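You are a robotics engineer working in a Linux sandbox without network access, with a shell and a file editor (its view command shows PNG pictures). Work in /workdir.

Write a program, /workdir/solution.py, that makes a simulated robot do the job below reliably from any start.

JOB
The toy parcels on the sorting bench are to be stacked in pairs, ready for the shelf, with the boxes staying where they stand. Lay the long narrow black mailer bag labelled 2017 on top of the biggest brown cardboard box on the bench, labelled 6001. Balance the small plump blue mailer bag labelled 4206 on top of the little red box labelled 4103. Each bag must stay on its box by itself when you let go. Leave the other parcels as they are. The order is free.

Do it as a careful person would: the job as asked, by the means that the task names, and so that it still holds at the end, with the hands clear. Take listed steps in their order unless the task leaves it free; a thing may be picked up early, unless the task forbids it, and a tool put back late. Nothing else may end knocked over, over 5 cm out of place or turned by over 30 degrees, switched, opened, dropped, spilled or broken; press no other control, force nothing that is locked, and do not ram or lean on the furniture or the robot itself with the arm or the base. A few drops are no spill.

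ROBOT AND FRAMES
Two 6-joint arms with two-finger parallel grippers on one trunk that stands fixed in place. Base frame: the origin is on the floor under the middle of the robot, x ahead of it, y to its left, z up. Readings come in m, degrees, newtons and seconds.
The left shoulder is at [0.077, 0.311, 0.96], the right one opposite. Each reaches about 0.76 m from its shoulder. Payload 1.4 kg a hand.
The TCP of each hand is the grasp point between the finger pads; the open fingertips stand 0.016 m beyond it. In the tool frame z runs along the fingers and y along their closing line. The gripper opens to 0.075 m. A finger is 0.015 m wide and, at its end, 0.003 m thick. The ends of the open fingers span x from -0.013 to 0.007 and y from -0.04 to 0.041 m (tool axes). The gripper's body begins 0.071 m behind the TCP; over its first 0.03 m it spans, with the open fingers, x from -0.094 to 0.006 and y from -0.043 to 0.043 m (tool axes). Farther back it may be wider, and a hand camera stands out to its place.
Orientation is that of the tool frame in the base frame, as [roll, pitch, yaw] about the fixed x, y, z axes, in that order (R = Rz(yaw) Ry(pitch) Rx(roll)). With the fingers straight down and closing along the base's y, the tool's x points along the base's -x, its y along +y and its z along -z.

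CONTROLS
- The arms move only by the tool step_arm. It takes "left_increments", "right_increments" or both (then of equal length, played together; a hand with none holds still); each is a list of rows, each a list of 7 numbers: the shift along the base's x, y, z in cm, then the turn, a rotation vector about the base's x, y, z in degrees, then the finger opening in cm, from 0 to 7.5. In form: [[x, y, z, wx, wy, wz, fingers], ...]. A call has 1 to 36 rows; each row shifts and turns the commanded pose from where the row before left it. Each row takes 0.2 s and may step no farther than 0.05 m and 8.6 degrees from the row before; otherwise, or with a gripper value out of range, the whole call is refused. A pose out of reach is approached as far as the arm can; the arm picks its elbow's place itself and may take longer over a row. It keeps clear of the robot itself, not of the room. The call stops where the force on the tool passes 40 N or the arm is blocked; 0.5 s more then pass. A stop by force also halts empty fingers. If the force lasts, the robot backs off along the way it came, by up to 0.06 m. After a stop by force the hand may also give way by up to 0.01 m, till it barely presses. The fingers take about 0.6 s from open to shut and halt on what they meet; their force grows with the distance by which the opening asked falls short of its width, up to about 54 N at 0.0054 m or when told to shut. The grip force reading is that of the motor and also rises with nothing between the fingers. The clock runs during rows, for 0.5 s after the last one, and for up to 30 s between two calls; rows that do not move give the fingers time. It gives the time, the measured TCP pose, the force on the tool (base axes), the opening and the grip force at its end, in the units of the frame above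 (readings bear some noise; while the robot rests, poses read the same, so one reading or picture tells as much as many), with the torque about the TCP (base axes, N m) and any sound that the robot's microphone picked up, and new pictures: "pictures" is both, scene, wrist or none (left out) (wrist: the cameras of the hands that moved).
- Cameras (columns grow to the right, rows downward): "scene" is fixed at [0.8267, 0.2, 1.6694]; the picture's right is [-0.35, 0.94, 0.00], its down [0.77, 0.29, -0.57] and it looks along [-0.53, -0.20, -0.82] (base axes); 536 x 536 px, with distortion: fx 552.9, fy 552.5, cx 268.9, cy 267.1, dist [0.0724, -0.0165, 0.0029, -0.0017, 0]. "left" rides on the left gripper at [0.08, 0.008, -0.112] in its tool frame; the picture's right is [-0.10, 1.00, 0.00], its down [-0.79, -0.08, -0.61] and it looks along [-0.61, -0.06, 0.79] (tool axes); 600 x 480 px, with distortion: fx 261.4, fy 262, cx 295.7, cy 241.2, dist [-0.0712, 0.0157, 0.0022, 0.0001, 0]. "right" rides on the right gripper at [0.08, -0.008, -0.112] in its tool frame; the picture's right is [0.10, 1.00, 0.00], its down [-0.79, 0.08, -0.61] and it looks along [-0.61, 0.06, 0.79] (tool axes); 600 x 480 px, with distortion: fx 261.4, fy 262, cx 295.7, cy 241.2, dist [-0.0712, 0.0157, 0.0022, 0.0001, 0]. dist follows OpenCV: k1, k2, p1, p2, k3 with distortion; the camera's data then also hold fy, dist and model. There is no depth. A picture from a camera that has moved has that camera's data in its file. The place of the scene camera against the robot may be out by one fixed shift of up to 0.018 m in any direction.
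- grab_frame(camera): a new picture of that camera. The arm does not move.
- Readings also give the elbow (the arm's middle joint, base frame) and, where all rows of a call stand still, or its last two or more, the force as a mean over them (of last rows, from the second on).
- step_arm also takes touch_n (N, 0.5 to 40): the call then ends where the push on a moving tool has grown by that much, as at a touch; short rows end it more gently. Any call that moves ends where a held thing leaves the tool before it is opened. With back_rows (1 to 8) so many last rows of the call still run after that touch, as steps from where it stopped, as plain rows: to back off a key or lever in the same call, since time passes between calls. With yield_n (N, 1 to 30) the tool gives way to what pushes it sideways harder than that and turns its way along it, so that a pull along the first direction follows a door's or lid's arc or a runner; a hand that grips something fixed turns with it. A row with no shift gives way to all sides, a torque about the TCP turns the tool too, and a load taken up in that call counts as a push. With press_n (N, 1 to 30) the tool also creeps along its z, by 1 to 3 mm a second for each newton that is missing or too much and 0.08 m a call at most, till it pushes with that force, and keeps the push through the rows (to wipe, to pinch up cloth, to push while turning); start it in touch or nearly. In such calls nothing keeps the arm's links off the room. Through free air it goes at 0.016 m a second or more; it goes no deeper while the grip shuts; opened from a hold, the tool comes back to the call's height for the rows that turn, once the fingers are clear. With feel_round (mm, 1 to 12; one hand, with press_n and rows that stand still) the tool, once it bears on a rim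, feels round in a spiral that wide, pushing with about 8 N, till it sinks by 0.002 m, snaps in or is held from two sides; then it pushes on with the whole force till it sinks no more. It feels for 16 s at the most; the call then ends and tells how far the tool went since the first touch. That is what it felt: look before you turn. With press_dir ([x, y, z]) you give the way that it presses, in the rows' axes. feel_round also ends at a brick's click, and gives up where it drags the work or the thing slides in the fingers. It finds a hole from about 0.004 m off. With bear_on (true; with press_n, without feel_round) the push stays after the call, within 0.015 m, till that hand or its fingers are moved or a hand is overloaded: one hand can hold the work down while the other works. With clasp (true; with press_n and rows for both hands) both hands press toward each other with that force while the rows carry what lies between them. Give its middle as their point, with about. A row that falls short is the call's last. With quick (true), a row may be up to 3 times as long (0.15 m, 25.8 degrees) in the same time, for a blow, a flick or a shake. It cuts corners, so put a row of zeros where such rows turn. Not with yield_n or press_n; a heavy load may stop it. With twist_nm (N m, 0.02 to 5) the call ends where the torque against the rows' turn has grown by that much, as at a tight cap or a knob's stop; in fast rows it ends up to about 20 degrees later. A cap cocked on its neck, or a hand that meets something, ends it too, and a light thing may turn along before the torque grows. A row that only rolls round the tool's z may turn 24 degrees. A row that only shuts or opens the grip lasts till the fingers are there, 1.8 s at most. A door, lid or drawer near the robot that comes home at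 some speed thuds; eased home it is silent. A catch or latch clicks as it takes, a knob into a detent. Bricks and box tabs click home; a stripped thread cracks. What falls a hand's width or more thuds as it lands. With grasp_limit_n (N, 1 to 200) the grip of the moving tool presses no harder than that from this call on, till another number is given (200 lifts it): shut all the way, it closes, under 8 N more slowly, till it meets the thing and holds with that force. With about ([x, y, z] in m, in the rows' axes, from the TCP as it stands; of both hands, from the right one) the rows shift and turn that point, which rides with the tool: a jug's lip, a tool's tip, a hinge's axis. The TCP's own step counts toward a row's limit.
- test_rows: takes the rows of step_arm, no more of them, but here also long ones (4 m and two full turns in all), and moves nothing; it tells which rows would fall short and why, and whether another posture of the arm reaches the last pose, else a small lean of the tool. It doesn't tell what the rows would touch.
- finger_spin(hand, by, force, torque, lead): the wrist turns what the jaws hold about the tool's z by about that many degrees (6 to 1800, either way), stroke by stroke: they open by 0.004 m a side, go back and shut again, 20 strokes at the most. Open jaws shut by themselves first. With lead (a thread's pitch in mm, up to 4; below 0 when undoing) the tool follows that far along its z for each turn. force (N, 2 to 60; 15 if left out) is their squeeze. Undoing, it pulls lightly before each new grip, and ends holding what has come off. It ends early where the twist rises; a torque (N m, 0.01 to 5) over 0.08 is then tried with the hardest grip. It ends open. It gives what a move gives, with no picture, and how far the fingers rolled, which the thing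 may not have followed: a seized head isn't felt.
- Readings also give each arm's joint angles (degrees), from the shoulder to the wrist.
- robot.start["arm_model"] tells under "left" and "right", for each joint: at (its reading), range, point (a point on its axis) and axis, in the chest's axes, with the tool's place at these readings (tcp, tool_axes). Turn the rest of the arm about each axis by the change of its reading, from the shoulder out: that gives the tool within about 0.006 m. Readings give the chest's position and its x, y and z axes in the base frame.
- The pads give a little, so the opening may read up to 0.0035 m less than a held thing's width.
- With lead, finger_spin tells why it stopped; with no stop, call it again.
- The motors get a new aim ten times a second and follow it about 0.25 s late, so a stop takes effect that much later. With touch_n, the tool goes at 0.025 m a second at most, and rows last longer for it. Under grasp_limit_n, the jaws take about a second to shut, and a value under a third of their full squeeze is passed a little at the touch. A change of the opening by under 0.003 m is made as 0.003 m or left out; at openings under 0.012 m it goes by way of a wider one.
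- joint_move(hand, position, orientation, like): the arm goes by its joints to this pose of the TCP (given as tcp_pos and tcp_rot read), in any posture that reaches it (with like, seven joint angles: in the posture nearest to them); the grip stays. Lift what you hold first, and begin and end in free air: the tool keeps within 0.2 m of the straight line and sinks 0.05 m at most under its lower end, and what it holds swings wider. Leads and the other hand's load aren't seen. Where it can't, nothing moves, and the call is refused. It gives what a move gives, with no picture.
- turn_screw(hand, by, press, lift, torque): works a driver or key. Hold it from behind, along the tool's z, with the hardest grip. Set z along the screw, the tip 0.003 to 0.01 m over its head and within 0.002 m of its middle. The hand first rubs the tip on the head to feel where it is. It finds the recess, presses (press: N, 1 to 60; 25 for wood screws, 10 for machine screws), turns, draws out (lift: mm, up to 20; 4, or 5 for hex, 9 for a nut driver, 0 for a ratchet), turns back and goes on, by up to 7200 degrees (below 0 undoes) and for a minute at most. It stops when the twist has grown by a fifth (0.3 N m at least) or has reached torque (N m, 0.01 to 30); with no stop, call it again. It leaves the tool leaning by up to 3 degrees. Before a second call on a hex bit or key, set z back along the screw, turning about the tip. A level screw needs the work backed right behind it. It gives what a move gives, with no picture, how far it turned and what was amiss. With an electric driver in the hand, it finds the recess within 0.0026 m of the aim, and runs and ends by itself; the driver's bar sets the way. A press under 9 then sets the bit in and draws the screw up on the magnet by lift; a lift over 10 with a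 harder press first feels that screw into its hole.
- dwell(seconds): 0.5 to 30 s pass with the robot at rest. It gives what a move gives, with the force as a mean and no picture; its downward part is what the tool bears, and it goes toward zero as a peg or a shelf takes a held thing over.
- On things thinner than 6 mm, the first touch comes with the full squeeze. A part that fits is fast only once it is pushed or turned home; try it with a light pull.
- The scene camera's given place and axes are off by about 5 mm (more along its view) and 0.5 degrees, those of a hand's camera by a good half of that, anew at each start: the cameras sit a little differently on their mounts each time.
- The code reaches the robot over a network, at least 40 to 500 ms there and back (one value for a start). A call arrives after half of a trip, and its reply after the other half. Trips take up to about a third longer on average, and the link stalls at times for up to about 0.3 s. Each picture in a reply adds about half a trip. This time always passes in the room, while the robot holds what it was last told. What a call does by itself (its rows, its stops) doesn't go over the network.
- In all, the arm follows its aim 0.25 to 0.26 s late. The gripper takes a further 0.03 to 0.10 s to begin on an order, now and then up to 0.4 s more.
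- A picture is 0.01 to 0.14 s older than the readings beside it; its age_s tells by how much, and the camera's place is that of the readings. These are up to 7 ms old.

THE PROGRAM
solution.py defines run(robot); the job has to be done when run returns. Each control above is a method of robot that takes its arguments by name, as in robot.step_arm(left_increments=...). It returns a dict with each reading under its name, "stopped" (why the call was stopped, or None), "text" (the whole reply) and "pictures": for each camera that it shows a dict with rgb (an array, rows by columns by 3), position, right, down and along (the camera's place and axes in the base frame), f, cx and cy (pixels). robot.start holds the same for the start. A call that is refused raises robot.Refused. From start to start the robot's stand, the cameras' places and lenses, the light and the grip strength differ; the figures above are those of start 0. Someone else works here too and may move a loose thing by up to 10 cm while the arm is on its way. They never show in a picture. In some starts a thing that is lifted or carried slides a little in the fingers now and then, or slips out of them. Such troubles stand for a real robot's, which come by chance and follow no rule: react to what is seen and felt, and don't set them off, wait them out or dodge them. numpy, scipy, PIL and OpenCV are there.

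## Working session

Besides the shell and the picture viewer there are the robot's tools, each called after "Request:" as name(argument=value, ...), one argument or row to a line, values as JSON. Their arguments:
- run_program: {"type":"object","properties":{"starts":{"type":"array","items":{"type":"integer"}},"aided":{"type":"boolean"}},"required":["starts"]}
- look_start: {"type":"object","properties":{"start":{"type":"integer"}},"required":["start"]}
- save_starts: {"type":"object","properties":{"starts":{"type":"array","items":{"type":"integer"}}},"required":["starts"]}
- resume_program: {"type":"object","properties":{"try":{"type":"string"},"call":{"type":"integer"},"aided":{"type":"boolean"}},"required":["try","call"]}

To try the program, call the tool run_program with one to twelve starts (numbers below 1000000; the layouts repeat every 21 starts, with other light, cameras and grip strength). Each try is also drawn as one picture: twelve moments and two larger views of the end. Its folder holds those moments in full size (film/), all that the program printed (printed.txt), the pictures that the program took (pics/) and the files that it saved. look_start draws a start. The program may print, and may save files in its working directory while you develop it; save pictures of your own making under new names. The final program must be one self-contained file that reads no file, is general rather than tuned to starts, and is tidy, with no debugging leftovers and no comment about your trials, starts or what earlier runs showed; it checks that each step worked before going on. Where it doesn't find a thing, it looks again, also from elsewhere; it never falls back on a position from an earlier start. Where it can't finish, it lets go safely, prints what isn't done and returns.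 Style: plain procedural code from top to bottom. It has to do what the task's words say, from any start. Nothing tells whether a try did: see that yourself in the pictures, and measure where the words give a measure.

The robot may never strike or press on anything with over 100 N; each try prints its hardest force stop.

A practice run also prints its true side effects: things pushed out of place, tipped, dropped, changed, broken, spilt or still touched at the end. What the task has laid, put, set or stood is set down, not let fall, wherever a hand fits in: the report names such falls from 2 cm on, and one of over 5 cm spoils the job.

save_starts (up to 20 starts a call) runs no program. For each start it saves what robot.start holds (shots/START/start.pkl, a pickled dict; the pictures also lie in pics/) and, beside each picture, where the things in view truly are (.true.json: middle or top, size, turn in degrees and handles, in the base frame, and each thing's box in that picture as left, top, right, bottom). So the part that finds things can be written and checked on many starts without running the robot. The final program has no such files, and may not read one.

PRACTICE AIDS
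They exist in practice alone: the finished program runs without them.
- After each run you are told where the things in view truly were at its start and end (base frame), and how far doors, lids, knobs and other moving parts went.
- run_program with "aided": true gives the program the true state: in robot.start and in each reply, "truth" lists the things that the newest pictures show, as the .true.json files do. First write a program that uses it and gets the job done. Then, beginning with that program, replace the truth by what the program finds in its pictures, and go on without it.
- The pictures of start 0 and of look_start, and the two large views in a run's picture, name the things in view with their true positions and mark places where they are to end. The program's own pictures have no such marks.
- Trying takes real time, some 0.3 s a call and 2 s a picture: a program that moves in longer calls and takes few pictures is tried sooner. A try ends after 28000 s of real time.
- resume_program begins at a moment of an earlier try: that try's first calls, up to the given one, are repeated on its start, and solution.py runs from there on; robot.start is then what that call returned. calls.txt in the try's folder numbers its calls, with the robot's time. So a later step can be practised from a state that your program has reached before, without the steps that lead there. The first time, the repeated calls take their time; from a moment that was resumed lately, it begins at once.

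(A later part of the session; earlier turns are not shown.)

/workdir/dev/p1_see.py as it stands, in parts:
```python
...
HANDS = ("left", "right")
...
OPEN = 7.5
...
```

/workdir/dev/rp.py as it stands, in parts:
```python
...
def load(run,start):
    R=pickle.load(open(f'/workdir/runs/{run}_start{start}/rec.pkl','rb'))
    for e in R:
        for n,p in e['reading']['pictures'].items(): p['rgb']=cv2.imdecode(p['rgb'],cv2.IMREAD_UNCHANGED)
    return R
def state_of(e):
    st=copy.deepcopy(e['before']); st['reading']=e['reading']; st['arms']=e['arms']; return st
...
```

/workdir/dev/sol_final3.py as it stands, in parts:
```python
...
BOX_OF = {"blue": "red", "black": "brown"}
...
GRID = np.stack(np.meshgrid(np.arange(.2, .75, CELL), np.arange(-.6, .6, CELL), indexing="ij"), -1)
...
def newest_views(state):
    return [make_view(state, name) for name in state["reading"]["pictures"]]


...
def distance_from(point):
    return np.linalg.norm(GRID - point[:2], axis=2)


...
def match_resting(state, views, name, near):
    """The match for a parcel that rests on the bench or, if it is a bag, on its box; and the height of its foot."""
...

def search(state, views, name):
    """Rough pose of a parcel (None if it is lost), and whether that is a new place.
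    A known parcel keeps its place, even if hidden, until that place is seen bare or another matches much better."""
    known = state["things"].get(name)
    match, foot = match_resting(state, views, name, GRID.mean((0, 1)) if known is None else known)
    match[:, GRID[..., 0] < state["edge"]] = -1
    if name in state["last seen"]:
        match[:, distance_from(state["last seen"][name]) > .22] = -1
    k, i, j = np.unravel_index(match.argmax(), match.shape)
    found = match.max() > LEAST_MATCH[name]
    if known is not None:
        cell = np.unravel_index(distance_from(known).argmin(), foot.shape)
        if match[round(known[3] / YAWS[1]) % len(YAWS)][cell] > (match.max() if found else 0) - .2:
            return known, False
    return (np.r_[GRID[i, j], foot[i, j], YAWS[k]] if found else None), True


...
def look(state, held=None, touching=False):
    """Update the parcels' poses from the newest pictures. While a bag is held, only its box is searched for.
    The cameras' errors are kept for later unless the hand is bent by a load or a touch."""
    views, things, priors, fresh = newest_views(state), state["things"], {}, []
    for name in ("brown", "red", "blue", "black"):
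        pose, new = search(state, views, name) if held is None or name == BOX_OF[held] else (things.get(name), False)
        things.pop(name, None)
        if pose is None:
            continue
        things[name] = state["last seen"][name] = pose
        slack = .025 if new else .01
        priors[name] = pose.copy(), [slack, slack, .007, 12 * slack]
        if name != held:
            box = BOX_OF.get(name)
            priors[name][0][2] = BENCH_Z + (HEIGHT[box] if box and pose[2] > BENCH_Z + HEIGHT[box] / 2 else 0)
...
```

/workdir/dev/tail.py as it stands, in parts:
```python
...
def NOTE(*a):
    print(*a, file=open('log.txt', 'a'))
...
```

```bash
cd /workdir/dev; cp sol_final3.py ../solution.py; python3 brief.py 039 70015 | cut -c1-170 | tail -n +10 | head -40
```

```text
7 r t31 [506,-165,901] o24 g5.3 :: blue  [505,-164,861] 88 | red 0.30/0.29 [501,-162,779] 180 s[-2,0,-3]
8 r t35 [503,-162,864] o24 g5.1 :: blue  [501,-162,826] 88 | red 0.27/0.26 [501,-160,780] 0 s[-2,-1,-1] /outcome placed /hang 0.32 1.1
9 r t44 [478,-191,991] o75 g0.0 :: blue 1.38/1.36 [505,-166,825] 88 | red 0.21/0.16 [502,-161,782] 180
10 l t51 [483,238,939] o75 g0.0 :: black 1.16/1.15 [526,229,778] 0 | brown 0.48/0.48 [526,26,777] 180
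11 l t54 [517,232,852] o75 g0.1 :: black 0.81/0.80 [527,228,781] 1 | brown 0.57/0.57 [525,26,779] 179
   way left [ 1. 25.  0. 25.]
12 l t58 [529,227,807] o75 g0.0 :: black 0.50/0.37 [524,230,789] 1 | brown 0.66/0.66 [525,25,779] 180 /hang 0.31 0.72
13 l t73 [516,229,861] o74 g0.2 :: black 0.80/0.79 [531,226,783] 179 | brown 0.51/0.51 [524,28,780] 179
   way left [-1. 25.  0. 25.]
14 l t77 [532,226,801] o75 g0.7 :: black 0.49/0.48 [528,225,785] 179 | brown 0.64/0.64 [524,27,779] 0
15 l t93 [541,225,954] o18 g5.3 :: black  [547,224,926] 179 | brown 0.37/0.37 [524,26,781] 1 s[0,-1,3]
   REACH l t97 [520,29,944] o18 g4.6
16 l t97 [520,29,944] o18 g4.6 :: black  [523,29,916] 178 | brown 0.39/0.39 [523,27,782] 180 s[-2,0,2]
17 l t100 [516,30,912] o18 g4.2 :: black  [517,30,886] 179 | brown 0.40/0.40 [522,24,781] 0 s[-5,0,4] /outcome placed
   REACH l t107 [517,33,963] o56 g0.0 /hang 0.49 0.85
18 l t110 [450,64,1027] o75 g0.1 :: black 0.95/0.95 [525,29,875] 178 | brown 0.46/0.45 [525,27,781] 180
19 l t114 [261,445,1001] o75 g0.0 :: black 0.63/0.59 [525,29,874] 179 | brown 0.43/0.43 [525,26,781] 0
```

```bash
cd /workdir/dev; python3 - <<'E'
import cv2,numpy as np
T=[]
for ks in ((25,27,38,73),(93,94,96,114),(124,127,132,133)):
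    row=[]
    for k in ks:
        im=cv2.imread(f'/workdir/runs/038_start70015/pics/{k:03d}_left.png')[::-1,::-1]
        im=(255*(cv2.resize(im,(340,272))/255.)**.7).astype(np.uint8); cv2.putText(im,f'{k}',(4,18),0,.6,(0,255,255),2); row.append(im)
    T.append(np.hstack(row))
row=[]
for k in (25,27,133,134):
    im=cv2.imread(f'/workdir/runs/038_start70015/pics/{k:03d}_scene.png')
    im=(255*(cv2.resize(im,(340,340))/255.)**.7).astype(np.uint8); cv2.putText(im,f'{k}',(4,18),0,.6,(0,255,255),2); row.append(im)
T.append(np.hstack(row))
cv2.imwrite('/workdir/pics/a.png',np.vstack(T))
E
sed -n 20,40p ../runs/038_start70015/calls.txt | sed 's/ s step_arm//' | tr '\n' ';'
```

```text
20 42.6;21 47.0;22 49.8;23 52.7;24 54.8;25 56.9;26 58.6;27 59.9;28 62.3;29 63.9;30 64.8;31 66.9;32 69.4;33 72.4;34 74.5;35 76.5;36 78.3;37 79.5;38 82.1;39 83.7;40 84.5;
```

View /workdir/pics/a.png

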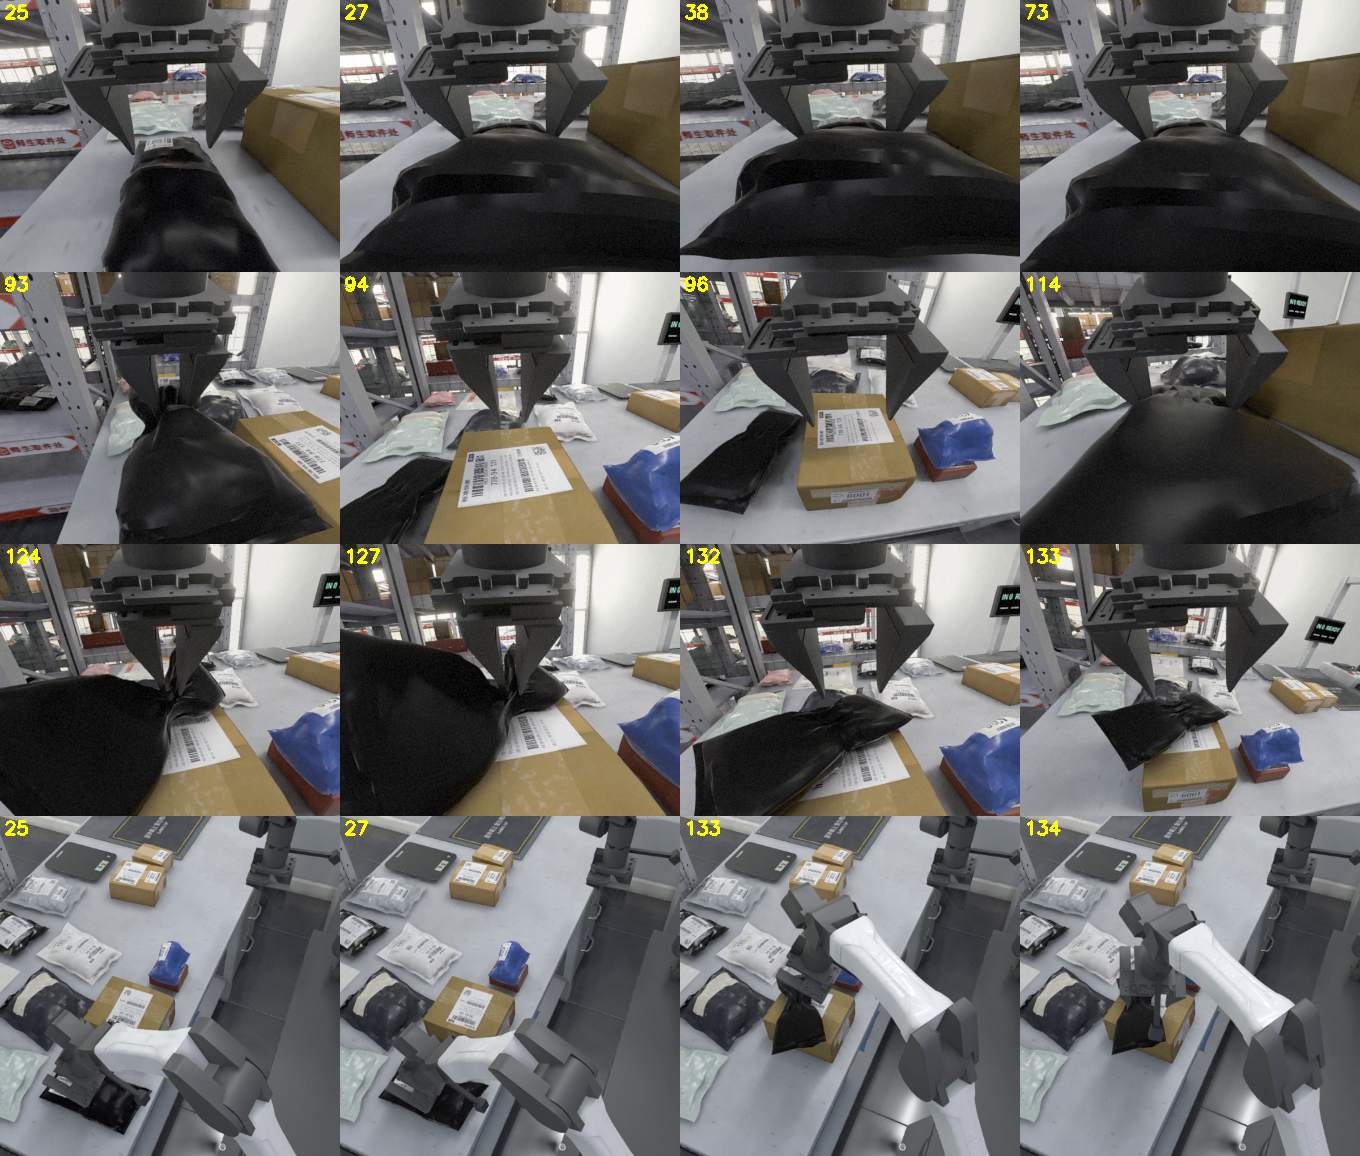

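```bash
cd /workdir/dev; cat > q3.py <<'E'
import glob,re,numpy as np
rows=[]
for d in sorted(glob.glob('/workdir/runs/0[1-3]*_start*')):
    try: L=open(d+'/log.txt').read().split('\n')
    except: continue
    prev={}; want=False; looks=[]
    for l in L:
        if l.startswith('   way'): want='blue' if 'right' in l else 'black'
        elif l.startswith('LOOK'):
            cur={m[0]:(m[1],np.array(list(map(int,m[2].split(','))))) for m in re.findall(r'(\w+) (\S*) \[(-?\d+,-?\d+,-?\d+)\]',l)}
            looks.append((want,cur,l.split()[0])); want=False
    for i,(w,cur,k) in enumerate(looks):
        if w and w in looks[i-1][1] and i+1<len(looks):
            p=looks[i-1][1][w][1]; c=cur.get(w); n=looks[i+1][1].get(w)
            sc=list(map(float,c[0].split('/'))) if c else [np.nan]*2
            rows.append((w,d.split('/')[-1].replace('_start','/')+':'+k[4:],sc,None if c is None else (c[1]-p),None if n is None else n[1]-p))
for b in ('blue','black'):
    R=[r for r in rows if r[0]==b]; ok=[r for r in R if r[3] is not None and np.linalg.norm(r[3])<=30]
    S=np.array([r[2] for r in ok]); print(b,len(R),'accepted',len(ok),'still pct',np.percentile(S[:,1],[0,1,5,50]).round(2),'gap pct',np.percentile(S[:,0]-S[:,1],[50,90,99,100]).round(2))
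    for r in R:
        if r[3] is None or np.linalg.norm(r[3])>30 or r[2][0]-r[2][1]>.17: print('  ',*r[1:])
E
python3 q3.py
cat > e17.py <<'E'

def run(robot):
    S = robot.start
    pickle.dump({k: v for k, v in S.items()}, open('S.pkl', 'wb'))
    state = {"reading": S, "arms": S["arm_model"], "grip": dict.fromkeys(HANDS, OPEN),
             "fix": dict.fromkeys(("scene", *HANDS), np.zeros(6)), "scene prior": (np.zeros(6), [.012] * 3 + [.01] * 3),
             "things": {}, "last seen": {}, "set down": set(), "edge": .38}
    print(list(S['pictures']), S['left_tcp_pos'])
E
cat p1_see.py p2_act.py tail.py e17.py > ../solution.py
```

```text
Traceback (most recent call last):
  File "/workdir/dev/q3.py", line 15, in <module>
    sc=list(map(float,c[0].split('/'))) if c else [np.nan]*2
       ~~~~^^^^^^^^^^^^^^^^^^^^^^^^^^^^
ValueError: could not convert string to float: ''
```

Request:
resume_program(
  try="038_start70015",
  call=25,
  aided=true,
)

```text
start 70015: the program ran to its end; ended at 57 s after 0 calls; force stops 0; side effects: mailer is still touched; picture: runs/040_start70015/film.png
truly, at the start (base frame, m): mailer bag middle [0.516, 0.226, 0.805], turned 0.0 degrees; parcel box middle [0.52, 0.03, 0.827], turned -90.0 degrees; mailer bag middle [0.51, -0.32, 0.821], turned -90.0 degrees; parcel box middle [0.5, -0.16, 0.801], turned -90.0 degrees
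truly, at the end (base frame, m): mailer bag middle [0.521, 0.228, 0.801]; parcel box middle [0.52, 0.03, 0.827], turned -90.0 degrees; mailer bag middle [0.498, -0.16, 0.855]; parcel box middle [0.5, -0.16, 0.801], turned -90.0 degrees; mailer bag middle [0.765, 0.282, 0.801], turned -90.0 degrees; mailer bag middle [0.761, 0.066, 0.809], turned -90.0 degrees; mailer bag middle [0.782, -0.139, 0.807], turned -90.0 degrees
['scene', 'left'] [0.5287, 0.2269, 0.8075]
```

```bash
cd /workdir/dev; cp sol_final3.py ../solution.py
```

```text
(no output)
```

```bash
cd /workdir/dev; sed -i "s/if w and w in looks\[i-1\]\[1\] and i+1<len(looks):/if w and w in looks[i-1][1] and i+1<len(looks) and (w not in cur or '\/' in cur[w][0]):/" q3.py; python3 q3.py
cat > q4.py <<'E'
import pickle,numpy as np,rp,show as S,p1_see as P,copy
R=rp.load('039',70015); st=rp.state_of(R[12]); print(st['things']['black'])
for tag,reading in (('rerun',R[12]['reading']),('failed',pickle.load(open('/workdir/runs/040_start70015/S.pkl','rb')))):
    st=rp.state_of(R[12]); st['reading']=reading; k0=st['things']['black']
    views=P.newest_views(st)
    for vs in (views,views[:1],views[1:]):
        m,_=P.match_resting(st,vs,'black',k0); m[:,P.GRID[...,0]<st['edge']]=-1; m[:,P.distance_from(k0)>.22]=-1
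        k,i,j=np.unravel_index(m.argmax(),m.shape); cell=np.unravel_index(P.distance_from(k0).argmin(),m.shape[1:])
        print(tag,[v['name'] for v in vs],'max %.2f'%m.max(),P.GRID[i,j].round(3),k*15,'still %.2f'%m[0][cell])
    P.look(st,touching=True); print(st['things'].get('black'))
E
python3 q4.py
```

```text
blue 124 accepted 124 still pct [0.04 0.09 0.18 0.58] gap pct [0.   0.02 0.06 0.06]
black 280 accepted 278 still pct [-0.09  0.17  0.34  0.53] gap pct [0.01 0.06 0.15 0.23]
   010/5:8 [0.86, 0.44] [ 9 31 -2] [13 27  0]
   016/46:10 [0.52, 0.35] [0 6 9] [ 1 -4  4]
   018/1:38 [nan, nan] None [-14   5   2]
   033/2009:15 [0.33, 0.1] [ 7 -2 -9] [ 22  -2 140]
[0.52684882 0.22815929 0.78109847 0.01085512]
rerun ['scene', 'left'] max 0.50 [0.495 0.185] 90 still 0.37
rerun ['scene'] max 0.14 [0.535 0.225] 0 still 0.14
rerun ['left'] max 0.39 [0.505 0.195] 90 still 0.23
[0.52372571 0.23030355 0.7890976  0.01910094]
failed ['scene', 'left'] max 0.59 [0.495 0.185] 90 still 0.40
failed ['scene'] max 0.13 [0.525 0.225] 0 still 0.13
failed ['left'] max 0.51 [0.5   0.195] 90 still 0.26
[0.52284304 0.23003439 0.7879446  0.01079459]
```

```bash
cd /workdir/dev; python3 - <<'E'
s=open('p1_see.py').read()
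def rep(a,b):
    global s
    assert s.count(a)==1,(s.count(a),a); s=s.replace(a,b)
rep("def search(state, views, name):","def search(state, views, name, doubt):")
rep("until that place is seen bare or another matches much better.","until that place is seen bare or another matches beyond doubt.")
rep("(match.max() if found else 0) - .2:","(match.max() if found else 0) - doubt:")
rep('''    for name in ("brown", "red", "blue", "black"):
        pose, new = search(state, views, name) if held is None or name == BOX_OF[held] else (things.get(name), False)
''','''    # From close by, a bag that bulges between the fingers fits its model less well.
    doubt = .35 if touching else .2
    for name in ("brown", "red", "blue", "black"):
        sought = held is None or name == BOX_OF[held]
        pose, new = search(state, views, name, doubt) if sought else (things.get(name), False)
''')
open('p1_see.py','w').write(s)
E
python3 q4.py | tail -1; cat p1_see.py p2_act.py > ../solution.py; cp ../solution.py sol_final4.py; diff sol_final3.py sol_final4.py; awk 'length>120' ../solution.py; grep -c "pickle\|truth\|NOTE\|open(" ../solution.py
```

```text
[0.52284304 0.23003439 0.7879446  0.01079459]
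267c267
< def search(state, views, name):
---
> def search(state, views, name, doubt):
269c269
<     A known parcel keeps its place, even if hidden, until that place is seen bare or another matches much better."""
---
>     A known parcel keeps its place, even if hidden, until that place is seen bare or another matches beyond doubt."""
279c279
<         if match[round(known[3] / YAWS[1]) % len(YAWS)][cell] > (match.max() if found else 0) - .2:
---
>         if match[round(known[3] / YAWS[1]) % len(YAWS)][cell] > (match.max() if found else 0) - doubt:
365a366,367
>     # From close by, a bag that bulges between the fingers fits its model less well.
>     doubt = .35 if touching else .2
367c369,370
<         pose, new = search(state, views, name) if held is None or name == BOX_OF[held] else (things.get(name), False)
---
>         sought = held is None or name == BOX_OF[held]
>         pose, new = search(state, views, name, doubt) if sought else (things.get(name), False)
0
```

Request:
run_program(
  starts=[500001,500002,500003,500004,500005,500010,500011,500012,500013,500014,500016,500017],
)

```text
start 500001: the program ran to its end; ended at 183 s after 74 calls; force stops 0; side effects: none; picture: runs/041_start500001/film.png
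truly, at the start (base frame, m): mailer bag middle [0.516, 0.226, 0.805], turned 0.0 degrees; parcel box middle [0.52, 0.03, 0.827], turned -90.0 degrees; mailer bag middle [0.51, -0.32, 0.821], turned -90.0 degrees; parcel box middle [0.5, -0.16, 0.801], turned -90.0 degrees
truly, at the end (base frame, m): mailer bag middle [0.514, 0.032, 0.891]; parcel box middle [0.52, 0.03, 0.827], turned -90.0 degrees; mailer bag middle [0.503, -0.163, 0.857]; parcel box middle [0.5, -0.16, 0.801], turned -90.0 degrees
The blue bag 4206 lies on the red box 4103, 0.3 cm from its middle.
The black bag 2017 lies on the brown box 6001, 0.7 cm from its middle.

start 500002: the program ran to its end; ended at 110 s after 61 calls; force stops 0; side effects: none; picture: runs/041_start500002/film.png
truly, at the start (base frame, m): mailer bag middle [0.466, 0.226, 0.805], turned 0.0 degrees; parcel box middle [0.47, 0.03, 0.827], turned -90.0 degrees; mailer bag middle [0.46, -0.32, 0.821], turned -90.0 degrees; parcel box middle [0.45, -0.16, 0.801], turned -90.0 degrees
truly, at the end (base frame, m): mailer bag middle [0.469, 0.033, 0.891]; parcel box middle [0.47, 0.03, 0.827], turned -90.0 degrees; mailer bag middle [0.451, -0.161, 0.856]; parcel box middle [0.45, -0.16, 0.801], turned -90.0 degrees
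The blue bag 4206 lies on the red box 4103, 0.1 cm from its middle.
The black bag 2017 lies on the brown box 6001, 0.4 cm from its middle.

start 500003: the program ran to its end; ended at 120 s after 59 calls; force stops 1, the hardest at 40 N; side effects: none; picture: runs/041_start500003/film.png
truly, at the start (base frame, m): mailer bag middle [0.516, 0.226, 0.805], turned 0.0 degrees; parcel box middle [0.52, 0.03, 0.827], turned -90.0 degrees; mailer bag middle [0.51, -0.32, 0.821], turned -90.0 degrees; parcel box middle [0.5, -0.16, 0.801], turned -90.0 degrees
truly, at the end (base frame, m): mailer bag middle [0.521, 0.033, 0.891]; parcel box middle [0.52, 0.03, 0.827], turned -90.0 degrees; mailer bag middle [0.498, -0.161, 0.857]; parcel box middle [0.5, -0.16, 0.801], turned -90.0 degrees
The blue bag 4206 lies on the red box 4103, 0.5 cm from its middle.
The black bag 2017 lies on the brown box 6001, 0.6 cm from its middle.

start 500004: the program ran to its end; ended at 185 s after 86 calls; force stops 0; side effects: none; picture: runs/041_start500004/film.png
truly, at the start (base frame, m): mailer bag middle [0.466, 0.226, 0.805], turned 0.0 degrees; parcel box middle [0.47, 0.03, 0.827], turned -90.0 degrees; mailer bag middle [0.46, -0.32, 0.821], turned -90.0 degrees; parcel box middle [0.45, -0.16, 0.801], turned -90.0 degrees
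truly, at the end (base frame, m): mailer bag middle [0.463, 0.029, 0.891]; parcel box middle [0.47, 0.03, 0.827], turned -90.0 degrees; mailer bag middle [0.453, -0.161, 0.856]; parcel box middle [0.45, -0.16, 0.801], turned -90.0 degrees
The blue bag 4206 lies on the red box 4103, 0.0 cm from its middle.
The black bag 2017 lies on the brown box 6001, 0.6 cm from its middle.

start 500005: the program ran to its end; ended at 160 s after 78 calls; force stops 0; side effects: none; picture: runs/041_start500005/film.png
truly, at the start (base frame, m): mailer bag middle [0.466, 0.226, 0.805], turned 0.0 degrees; parcel box middle [0.47, 0.03, 0.827], turned -90.0 degrees; mailer bag middle [0.46, -0.32, 0.821], turned -90.0 degrees; parcel box middle [0.45, -0.16, 0.801], turned -90.0 degrees
truly, at the end (base frame, m): mailer bag middle [0.463, 0.028, 0.891]; parcel box middle [0.47, 0.03, 0.827], turned -90.0 degrees; mailer bag middle [0.455, -0.16, 0.854]; parcel box middle [0.45, -0.16, 0.801], turned -90.0 degrees
The blue bag 4206 lies on the red box 4103, 0.4 cm from its middle.
The black bag 2017 lies on the brown box 6001, 0.5 cm from its middle.

start 500010: the program ran to its end; ended at 117 s after 57 calls; force stops 0; side effects: none; picture: runs/041_start500010/film.png
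truly, at the start (base frame, m): mailer bag middle [0.416, 0.276, 0.805], turned 0.0 degrees; parcel box middle [0.42, 0.08, 0.827], turned -90.0 degrees; mailer bag middle [0.41, -0.27, 0.821], turned -90.0 degrees; parcel box middle [0.4, -0.11, 0.801], turned -90.0 degrees
truly, at the end (base frame, m): mailer bag middle [0.415, 0.072, 0.891]; parcel box middle [0.42, 0.08, 0.827], turned -90.0 degrees; mailer bag middle [0.402, -0.114, 0.856]; parcel box middle [0.4, -0.11, 0.801], turned -90.0 degrees; parcel box middle [0.65, -0.425, 0.815], turned -84.0 degrees
The blue bag 4206 lies on the red box 4103, 0.4 cm from its middle.
The black bag 2017 lies on the brown box 6001, 0.8 cm from its middle.

start 500011: the program ran to its end; ended at 124 s after 61 calls; force stops 0; side effects: none; picture: runs/041_start500011/film.png
truly, at the start (base frame, m): mailer bag middle [0.516, 0.226, 0.805], turned 0.0 degrees; parcel box middle [0.52, 0.03, 0.827], turned -90.0 degrees; mailer bag middle [0.51, -0.32, 0.821], turned -90.0 degrees; parcel box middle [0.5, -0.16, 0.801], turned -90.0 degrees
truly, at the end (base frame, m): mailer bag middle [0.514, 0.022, 0.891]; parcel box middle [0.52, 0.03, 0.827], turned -90.0 degrees; mailer bag middle [0.499, -0.159, 0.856]; parcel box middle [0.5, -0.16, 0.801], turned -90.0 degrees
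The blue bag 4206 lies on the red box 4103, 0.4 cm from its middle.
The black bag 2017 lies on the brown box 6001, 0.8 cm from its middle.

start 500012: the program ran to its end; ended at 108 s after 57 calls; force stops 0; side effects: none; picture: runs/041_start500012/film.png
truly, at the start (base frame, m): mailer bag middle [0.466, 0.226, 0.805], turned 0.0 degrees; parcel box middle [0.47, 0.03, 0.827], turned -90.0 degrees; mailer bag middle [0.46, -0.32, 0.821], turned -90.0 degrees; parcel box middle [0.45, -0.16, 0.801], turned -90.0 degrees
truly, at the end (base frame, m): mailer bag middle [0.468, 0.029, 0.891]; parcel box middle [0.47, 0.03, 0.827], turned -90.0 degrees; mailer bag middle [0.453, -0.154, 0.856]; parcel box middle [0.45, -0.16, 0.801], turned -90.0 degrees
The blue bag 4206 lies on the red box 4103, 0.5 cm from its middle.
The black bag 2017 lies on the brown box 6001, 0.4 cm from its middle.

start 500013: the program ran to its end; ended at 114 s after 60 calls; force stops 0; side effects: none; picture: runs/041_start500013/film.png
truly, at the start (base frame, m): mailer bag middle [0.416, 0.276, 0.805], turned 0.0 degrees; parcel box middle [0.42, 0.08, 0.827], turned -90.0 degrees; mailer bag middle [0.41, -0.27, 0.821], turned -90.0 degrees; parcel box middle [0.4, -0.11, 0.801], turned -90.0 degrees; mailer bag middle [0.682, -0.089, 0.807], turned -90.0 degrees
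truly, at the end (base frame, m): mailer bag middle [0.411, 0.075, 0.891]; parcel box middle [0.42, 0.08, 0.827], turned -90.0 degrees; mailer bag middle [0.404, -0.111, 0.856]; parcel box middle [0.4, -0.11, 0.801], turned -90.0 degrees; parcel box middle [0.65, -0.425, 0.815], turned -84.0 degrees
The blue bag 4206 lies on the red box 4103, 0.2 cm from its middle.
The black bag 2017 lies on the brown box 6001, 1.0 cm from its middle.

start 500014: the program ran to its end; ended at 104 s after 56 calls; force stops 0; side effects: none; picture: runs/041_start500014/film.png
truly, at the start (base frame, m): mailer bag middle [0.516, 0.226, 0.805], turned 0.0 degrees; parcel box middle [0.52, 0.03, 0.827], turned -90.0 degrees; mailer bag middle [0.51, -0.32, 0.821], turned -90.0 degrees; parcel box middle [0.5, -0.16, 0.801], turned -90.0 degrees
truly, at the end (base frame, m): mailer bag middle [0.524, 0.021, 0.892]; parcel box middle [0.52, 0.03, 0.827], turned -90.0 degrees; mailer bag middle [0.503, -0.158, 0.856]; parcel box middle [0.5, -0.16, 0.801], turned -90.0 degrees
The blue bag 4206 lies on the red box 4103, 0.3 cm from its middle.
The black bag 2017 lies on the brown box 6001, 0.5 cm from its middle.

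start 500016: the program ran to its end; ended at 118 s after 59 calls; force stops 0; side effects: none; picture: runs/041_start500016/film.png
truly, at the start (base frame, m): mailer bag middle [0.416, 0.276, 0.805], turned 0.0 degrees; parcel box middle [0.42, 0.08, 0.827], turned -90.0 degrees; mailer bag middle [0.41, -0.27, 0.821], turned -90.0 degrees; parcel box middle [0.4, -0.11, 0.801], turned -90.0 degrees; mailer bag middle [0.682, -0.089, 0.807], turned -90.0 degrees
truly, at the end (base frame, m): mailer bag middle [0.416, 0.077, 0.891]; parcel box middle [0.42, 0.08, 0.827], turned -90.0 degrees; mailer bag middle [0.404, -0.107, 0.856]; parcel box middle [0.4, -0.11, 0.801], turned -90.0 degrees; parcel box middle [0.65, -0.425, 0.815], turned -84.0 degrees
The blue bag 4206 lies on the red box 4103, 0.4 cm from its middle.
The black bag 2017 lies on the brown box 6001, 0.9 cm from its middle.

start 500017: the program ran to its end; ended at 117 s after 57 calls; force stops 0; side effects: none; picture: runs/041_start500017/film.png
truly, at the start (base frame, m): mailer bag middle [0.516, 0.226, 0.805], turned 0.0 degrees; parcel box middle [0.52, 0.03, 0.827], turned -90.0 degrees; mailer bag middle [0.51, -0.32, 0.821], turned -90.0 degrees; parcel box middle [0.5, -0.16, 0.801], turned -90.0 degrees
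truly, at the end (base frame, m): mailer bag middle [0.513, 0.024, 0.891]; parcel box middle [0.52, 0.03, 0.827], turned -90.0 degrees; mailer bag middle [0.504, -0.16, 0.857]; parcel box middle [0.5, -0.16, 0.801], turned -90.0 degrees
The blue bag 4206 lies on the red box 4103, 0.2 cm from its middle.
The black bag 2017 lies on the brown box 6001, 0.7 cm from its middle.
```

```bash
cd /workdir/runs; python3 - <<'E'
import json,glob,os,re
for d in sorted(glob.glob('041_start*')):
    o=[]
    for f in sorted(glob.glob(d+'/pics/*_left.json')+glob.glob(d+'/pics/*_right.json'),key=os.path.basename):
        j=json.load(open(f)); p=j['position']; n=os.path.basename(f)
        o.append(f"{int(n[:3])}{n[4]}({p[1]*100:.0f},{p[2]*100:.0f})")
    print(d[-6:],len(o),' '.join(o[2:-2]))
E
```

```text
500001 31 1r(-42,108) 2r(-39,100) 4r(-39,92) 11r(-39,100) 12r(-39,100) 18r(-24,102) 19r(-24,102) 20r(-26,107) 21r(-41,108) 22r(-38,101) 24r(-38,92) 31r(-38,100) 32r(-23,101) 35r(-24,97) 41r(-24,103) 42r(-27,109) 45l(24,104) 46l(23,91) 48l(23,86) 59l(23,92) 60l(24,92) 62l(23,86) 70l(23,101) 71l(4,101) 74l(4,97) 80l(4,104) 81l(8,111)
500002 25 1r(-42,108) 2r(-40,101) 3r(-40,109) 4r(-37,101) 6r(-37,94) 13r(-37,100) 14r(-24,100) 17r(-23,97) 23r(-23,104) 24r(-26,109) 26l(25,105) 27l(23,94) 29l(23,89) 42l(24,94) 43l(23,95) 45l(24,88) 54l(24,103) 55l(4,103) 58l(4,99) 64l(4,105) 65l(8,112)
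500003 27 1r(-42,108) 2r(-40,101) 3r(-39,107) 4r(-37,100) 6r(-38,93) 13r(-38,100) 14r(-26,101) 17r(-25,97) 23r(-26,104) 24r(-28,110) 26l(18,108) 27l(24,104) 28l(23,92) 30l(24,87) 41l(24,92) 42l(24,92) 44l(25,86) 51l(25,101) 52l(4,101) 55l(4,98) 61l(3,105) 62l(3,102) 63l(9,112)
500004 34 1r(-41,108) 2r(-40,100) 3r(-45,107) 4r(-44,100) 6r(-44,93) 14r(-44,100) 15r(-24,101) 18r(-24,98) 24r(-24,104) 25r(-26,110) 27l(24,105) 28l(24,94) 30l(24,89) 44l(24,94) 45l(24,94) 47l(25,89) 57l(25,104) 58l(25,104) 59l(26,107) 60l(24,105) 61l(25,94) 63l(25,88) 73l(25,95) 74l(25,94) 76l(25,88) 82l(25,104) 83l(5,104) 88l(4,100) 93l(4,106) 94l(9,111)
500005 32 1r(-42,108) 2r(-40,101) 4r(-40,93) 11r(-40,100) 12r(-24,102) 13r(-24,102) 14r(-26,108) 15r(-27,111) 16r(-24,105) 18r(-24,97) 25r(-24,101) 30r(-24,101) 33r(-24,98) 39r(-24,104) 40r(-26,111) 42l(24,105) 43l(23,94) 44l(19,105) 45l(18,94) 47l(18,90) 59l(18,94) 60l(18,94) 62l(20,90) 74l(20,106) 75l(5,103) 78l(5,100) 84l(6,106) 85l(9,111)
500010 23 1r(-37,108) 2r(-35,100) 4r(-34,93) 12r(-34,100) 13r(-19,101) 16r(-19,97) 22r(-18,103) 23r(-21,109) 25l(30,105) 26l(28,97) 28l(28,90) 40l(28,96) 41l(28,97) 43l(28,90) 51l(29,106) 52l(8,105) 55l(8,101) 61l(8,108) 62l(11,112)
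500011 25 1r(-41,108) 2r(-41,101) 3r(-46,108) 4r(-47,101) 6r(-47,94) 17r(-47,101) 18r(-24,101) 21r(-24,98) 27r(-24,104) 28r(-27,110) 30l(25,104) 31l(24,93) 33l(24,87) 45l(24,93) 46l(24,94) 48l(24,87) 55l(24,102) 56l(4,102) 59l(4,98) 65l(4,104) 66l(8,110)
500012 23 1r(-43,108) 2r(-40,100) 4r(-40,93) 11r(-40,100) 12r(-24,101) 15r(-24,97) 21r(-23,103) 22r(-26,110) 24l(24,105) 25l(24,95) 27l(24,89) 39l(23,94) 40l(23,95) 42l(23,89) 50l(23,104) 51l(4,103) 54l(4,99) 60l(4,106) 61l(9,111)
500013 25 2r(-36,108) 3r(-34,101) 5r(-34,93) 12r(-34,100) 13r(-19,101) 16r(-18,97) 22r(-18,103) 23r(-21,109) 25l(30,105) 26l(29,96) 27l(23,105) 28l(24,97) 30l(25,92) 42l(25,97) 43l(26,97) 45l(26,92) 53l(25,106) 54l(12,106) 57l(12,102) 63l(13,108) 64l(12,112)
500014 23 1r(-41,108) 2r(-40,101) 4r(-39,93) 13r(-39,100) 14r(-23,101) 17r(-23,97) 23r(-23,104) 24r(-27,109) 26l(25,104) 27l(24,92) 29l(23,86) 40l(23,92) 41l(24,92) 43l(24,86) 49l(24,101) 50l(4,102) 53l(4,98) 59l(4,101) 60l(9,110)
500016 25 1r(-37,108) 2r(-35,100) 4r(-35,93) 12r(-35,100) 13r(-19,101) 16r(-19,97) 22r(-19,104) 23r(-22,110) 25l(29,105) 26l(28,97) 28l(28,91) 40l(27,97) 41l(28,96) 42l(28,104) 43l(29,96) 45l(29,90) 52l(29,106) 53l(8,105) 56l(8,101) 62l(8,107) 63l(11,112)
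500017 23 1r(-41,108) 2r(-41,101) 4r(-41,93) 12r(-41,100) 13r(-25,101) 16r(-25,97) 22r(-25,104) 23r(-27,110) 25l(25,104) 26l(24,92) 28l(23,86) 39l(23,92) 40l(24,93) 42l(25,87) 50l(25,103) 51l(4,101) 54l(3,98) 60l(3,104) 61l(9,111)
```

```bash
cd /workdir/runs; python3 - <<'E'
import cv2,numpy as np
T=[]
for s,ks,h in (('500001',(11,12,18,21),'right'),('500005',(11,12,15,39),'right'),('500004',(47,57,60,94),'left'),('500003',(55,61,62,63),'left')):
    row=[]
    for k in ks:
        im=cv2.imread(f'041_start{s}/pics/{k:03d}_{h}.png')[::-1,::-1]
        im=(255*(cv2.resize(im,(340,272))/255.)**.7).astype(np.uint8); cv2.putText(im,f'{s} {k}',(4,18),0,.6,(0,255,255),2); row.append(im)
    T.append(np.hstack(row))
cv2.imwrite('/workdir/pics/a.png',np.vstack(T))
E
cmp /workdir/solution.py /workdir/runs/041_start500017/solution.py && echo "solution.py is the version that was run"
```

```text
solution.py is the version that was run
```

View /workdir/pics/a.png

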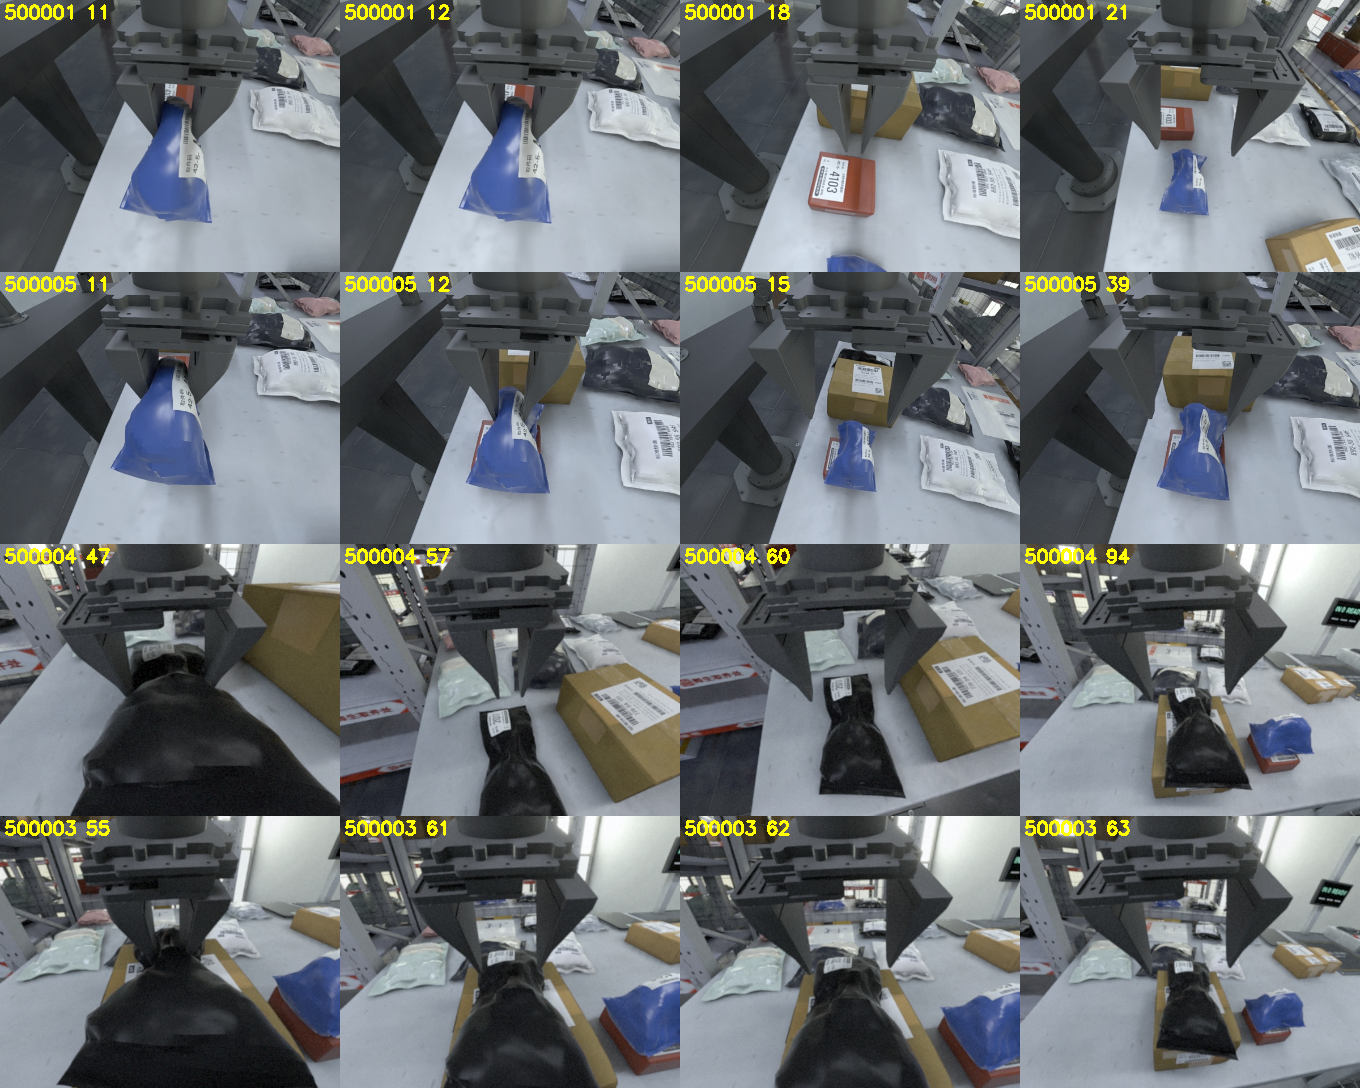

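```bash
cd /workdir && cmp solution.py dev/sol_final4.py && echo same && python3 -m py_compile solution.py && wc -l solution.py && grep -nE "open\(|truth|pickle|imwrite|\.save\(|np\.load" solution.py; grep -nE "#" solution.py | head -80
```

```text
same
829 solution.py
16:# Each parcel is the convex hull of level rectangles: (height, length, width) in m.
29:# The part of the bench that is searched.
34:# Handling. Finger openings are in cm, lengths in m.
37:FIRM = 4.0                                            # grip force (N) that holds a bag
41:SIDE_COST = {"blue": 1.5, "black": 3}                 # cost of a degree of sideways lean against one ahead
42:GRIP_HEIGHT = {"blue": .034, "black": .006}           # TCP above a bag's foot
43:GRIP_WIDTHS = {"blue": (2.5,), "black": (1.8, 2.2)}   # pinches in turn: the first of two shapes a waist to grip
45:HOVER = .075                                          # height above the grip for the last look
46:RISE = .06                                            # height to which the fingers are drawn off a bag
47:SAG = {"blue": .003, "black": .024}                   # how far a lifted bag droops
48:CARRY = {"blue": .035, "black": .07}                  # lift above the box's top
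49:CLEARANCE = .033                                      # gap under a bag that hangs over its box
50:PLAY = {"blue": .009, "black": .016}                  # how well a held bag's place can be seen
51:CENTRED = {"blue": .018, "black": .035}               # offset from the box's middle that needs no second go
52:STEADY = {"blue": .03, "black": .055}                 # offset at which a bag still stays by itself
55:# ---------------------------------------------------------------- geometry
113:# ---------------------------------------------------------------- pictures
203:# ---------------------------------------------------------------- finding parcels
232:        # Over a box, its own colour shows that it is bare, whereas white may be the label of either parcel.
366:    # From close by, a bag that bulges between the fingers fits its model less well.
384:        # The red box is so nearly square that the search cannot tell its length from its width.
415:# ---------------------------------------------------------------- planning
518:# ---------------------------------------------------------------- moving
543:        # A soft bag that gives way in the grip is reported as having left it, so the grip force decides.
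584:# ---------------------------------------------------------------- the job
```

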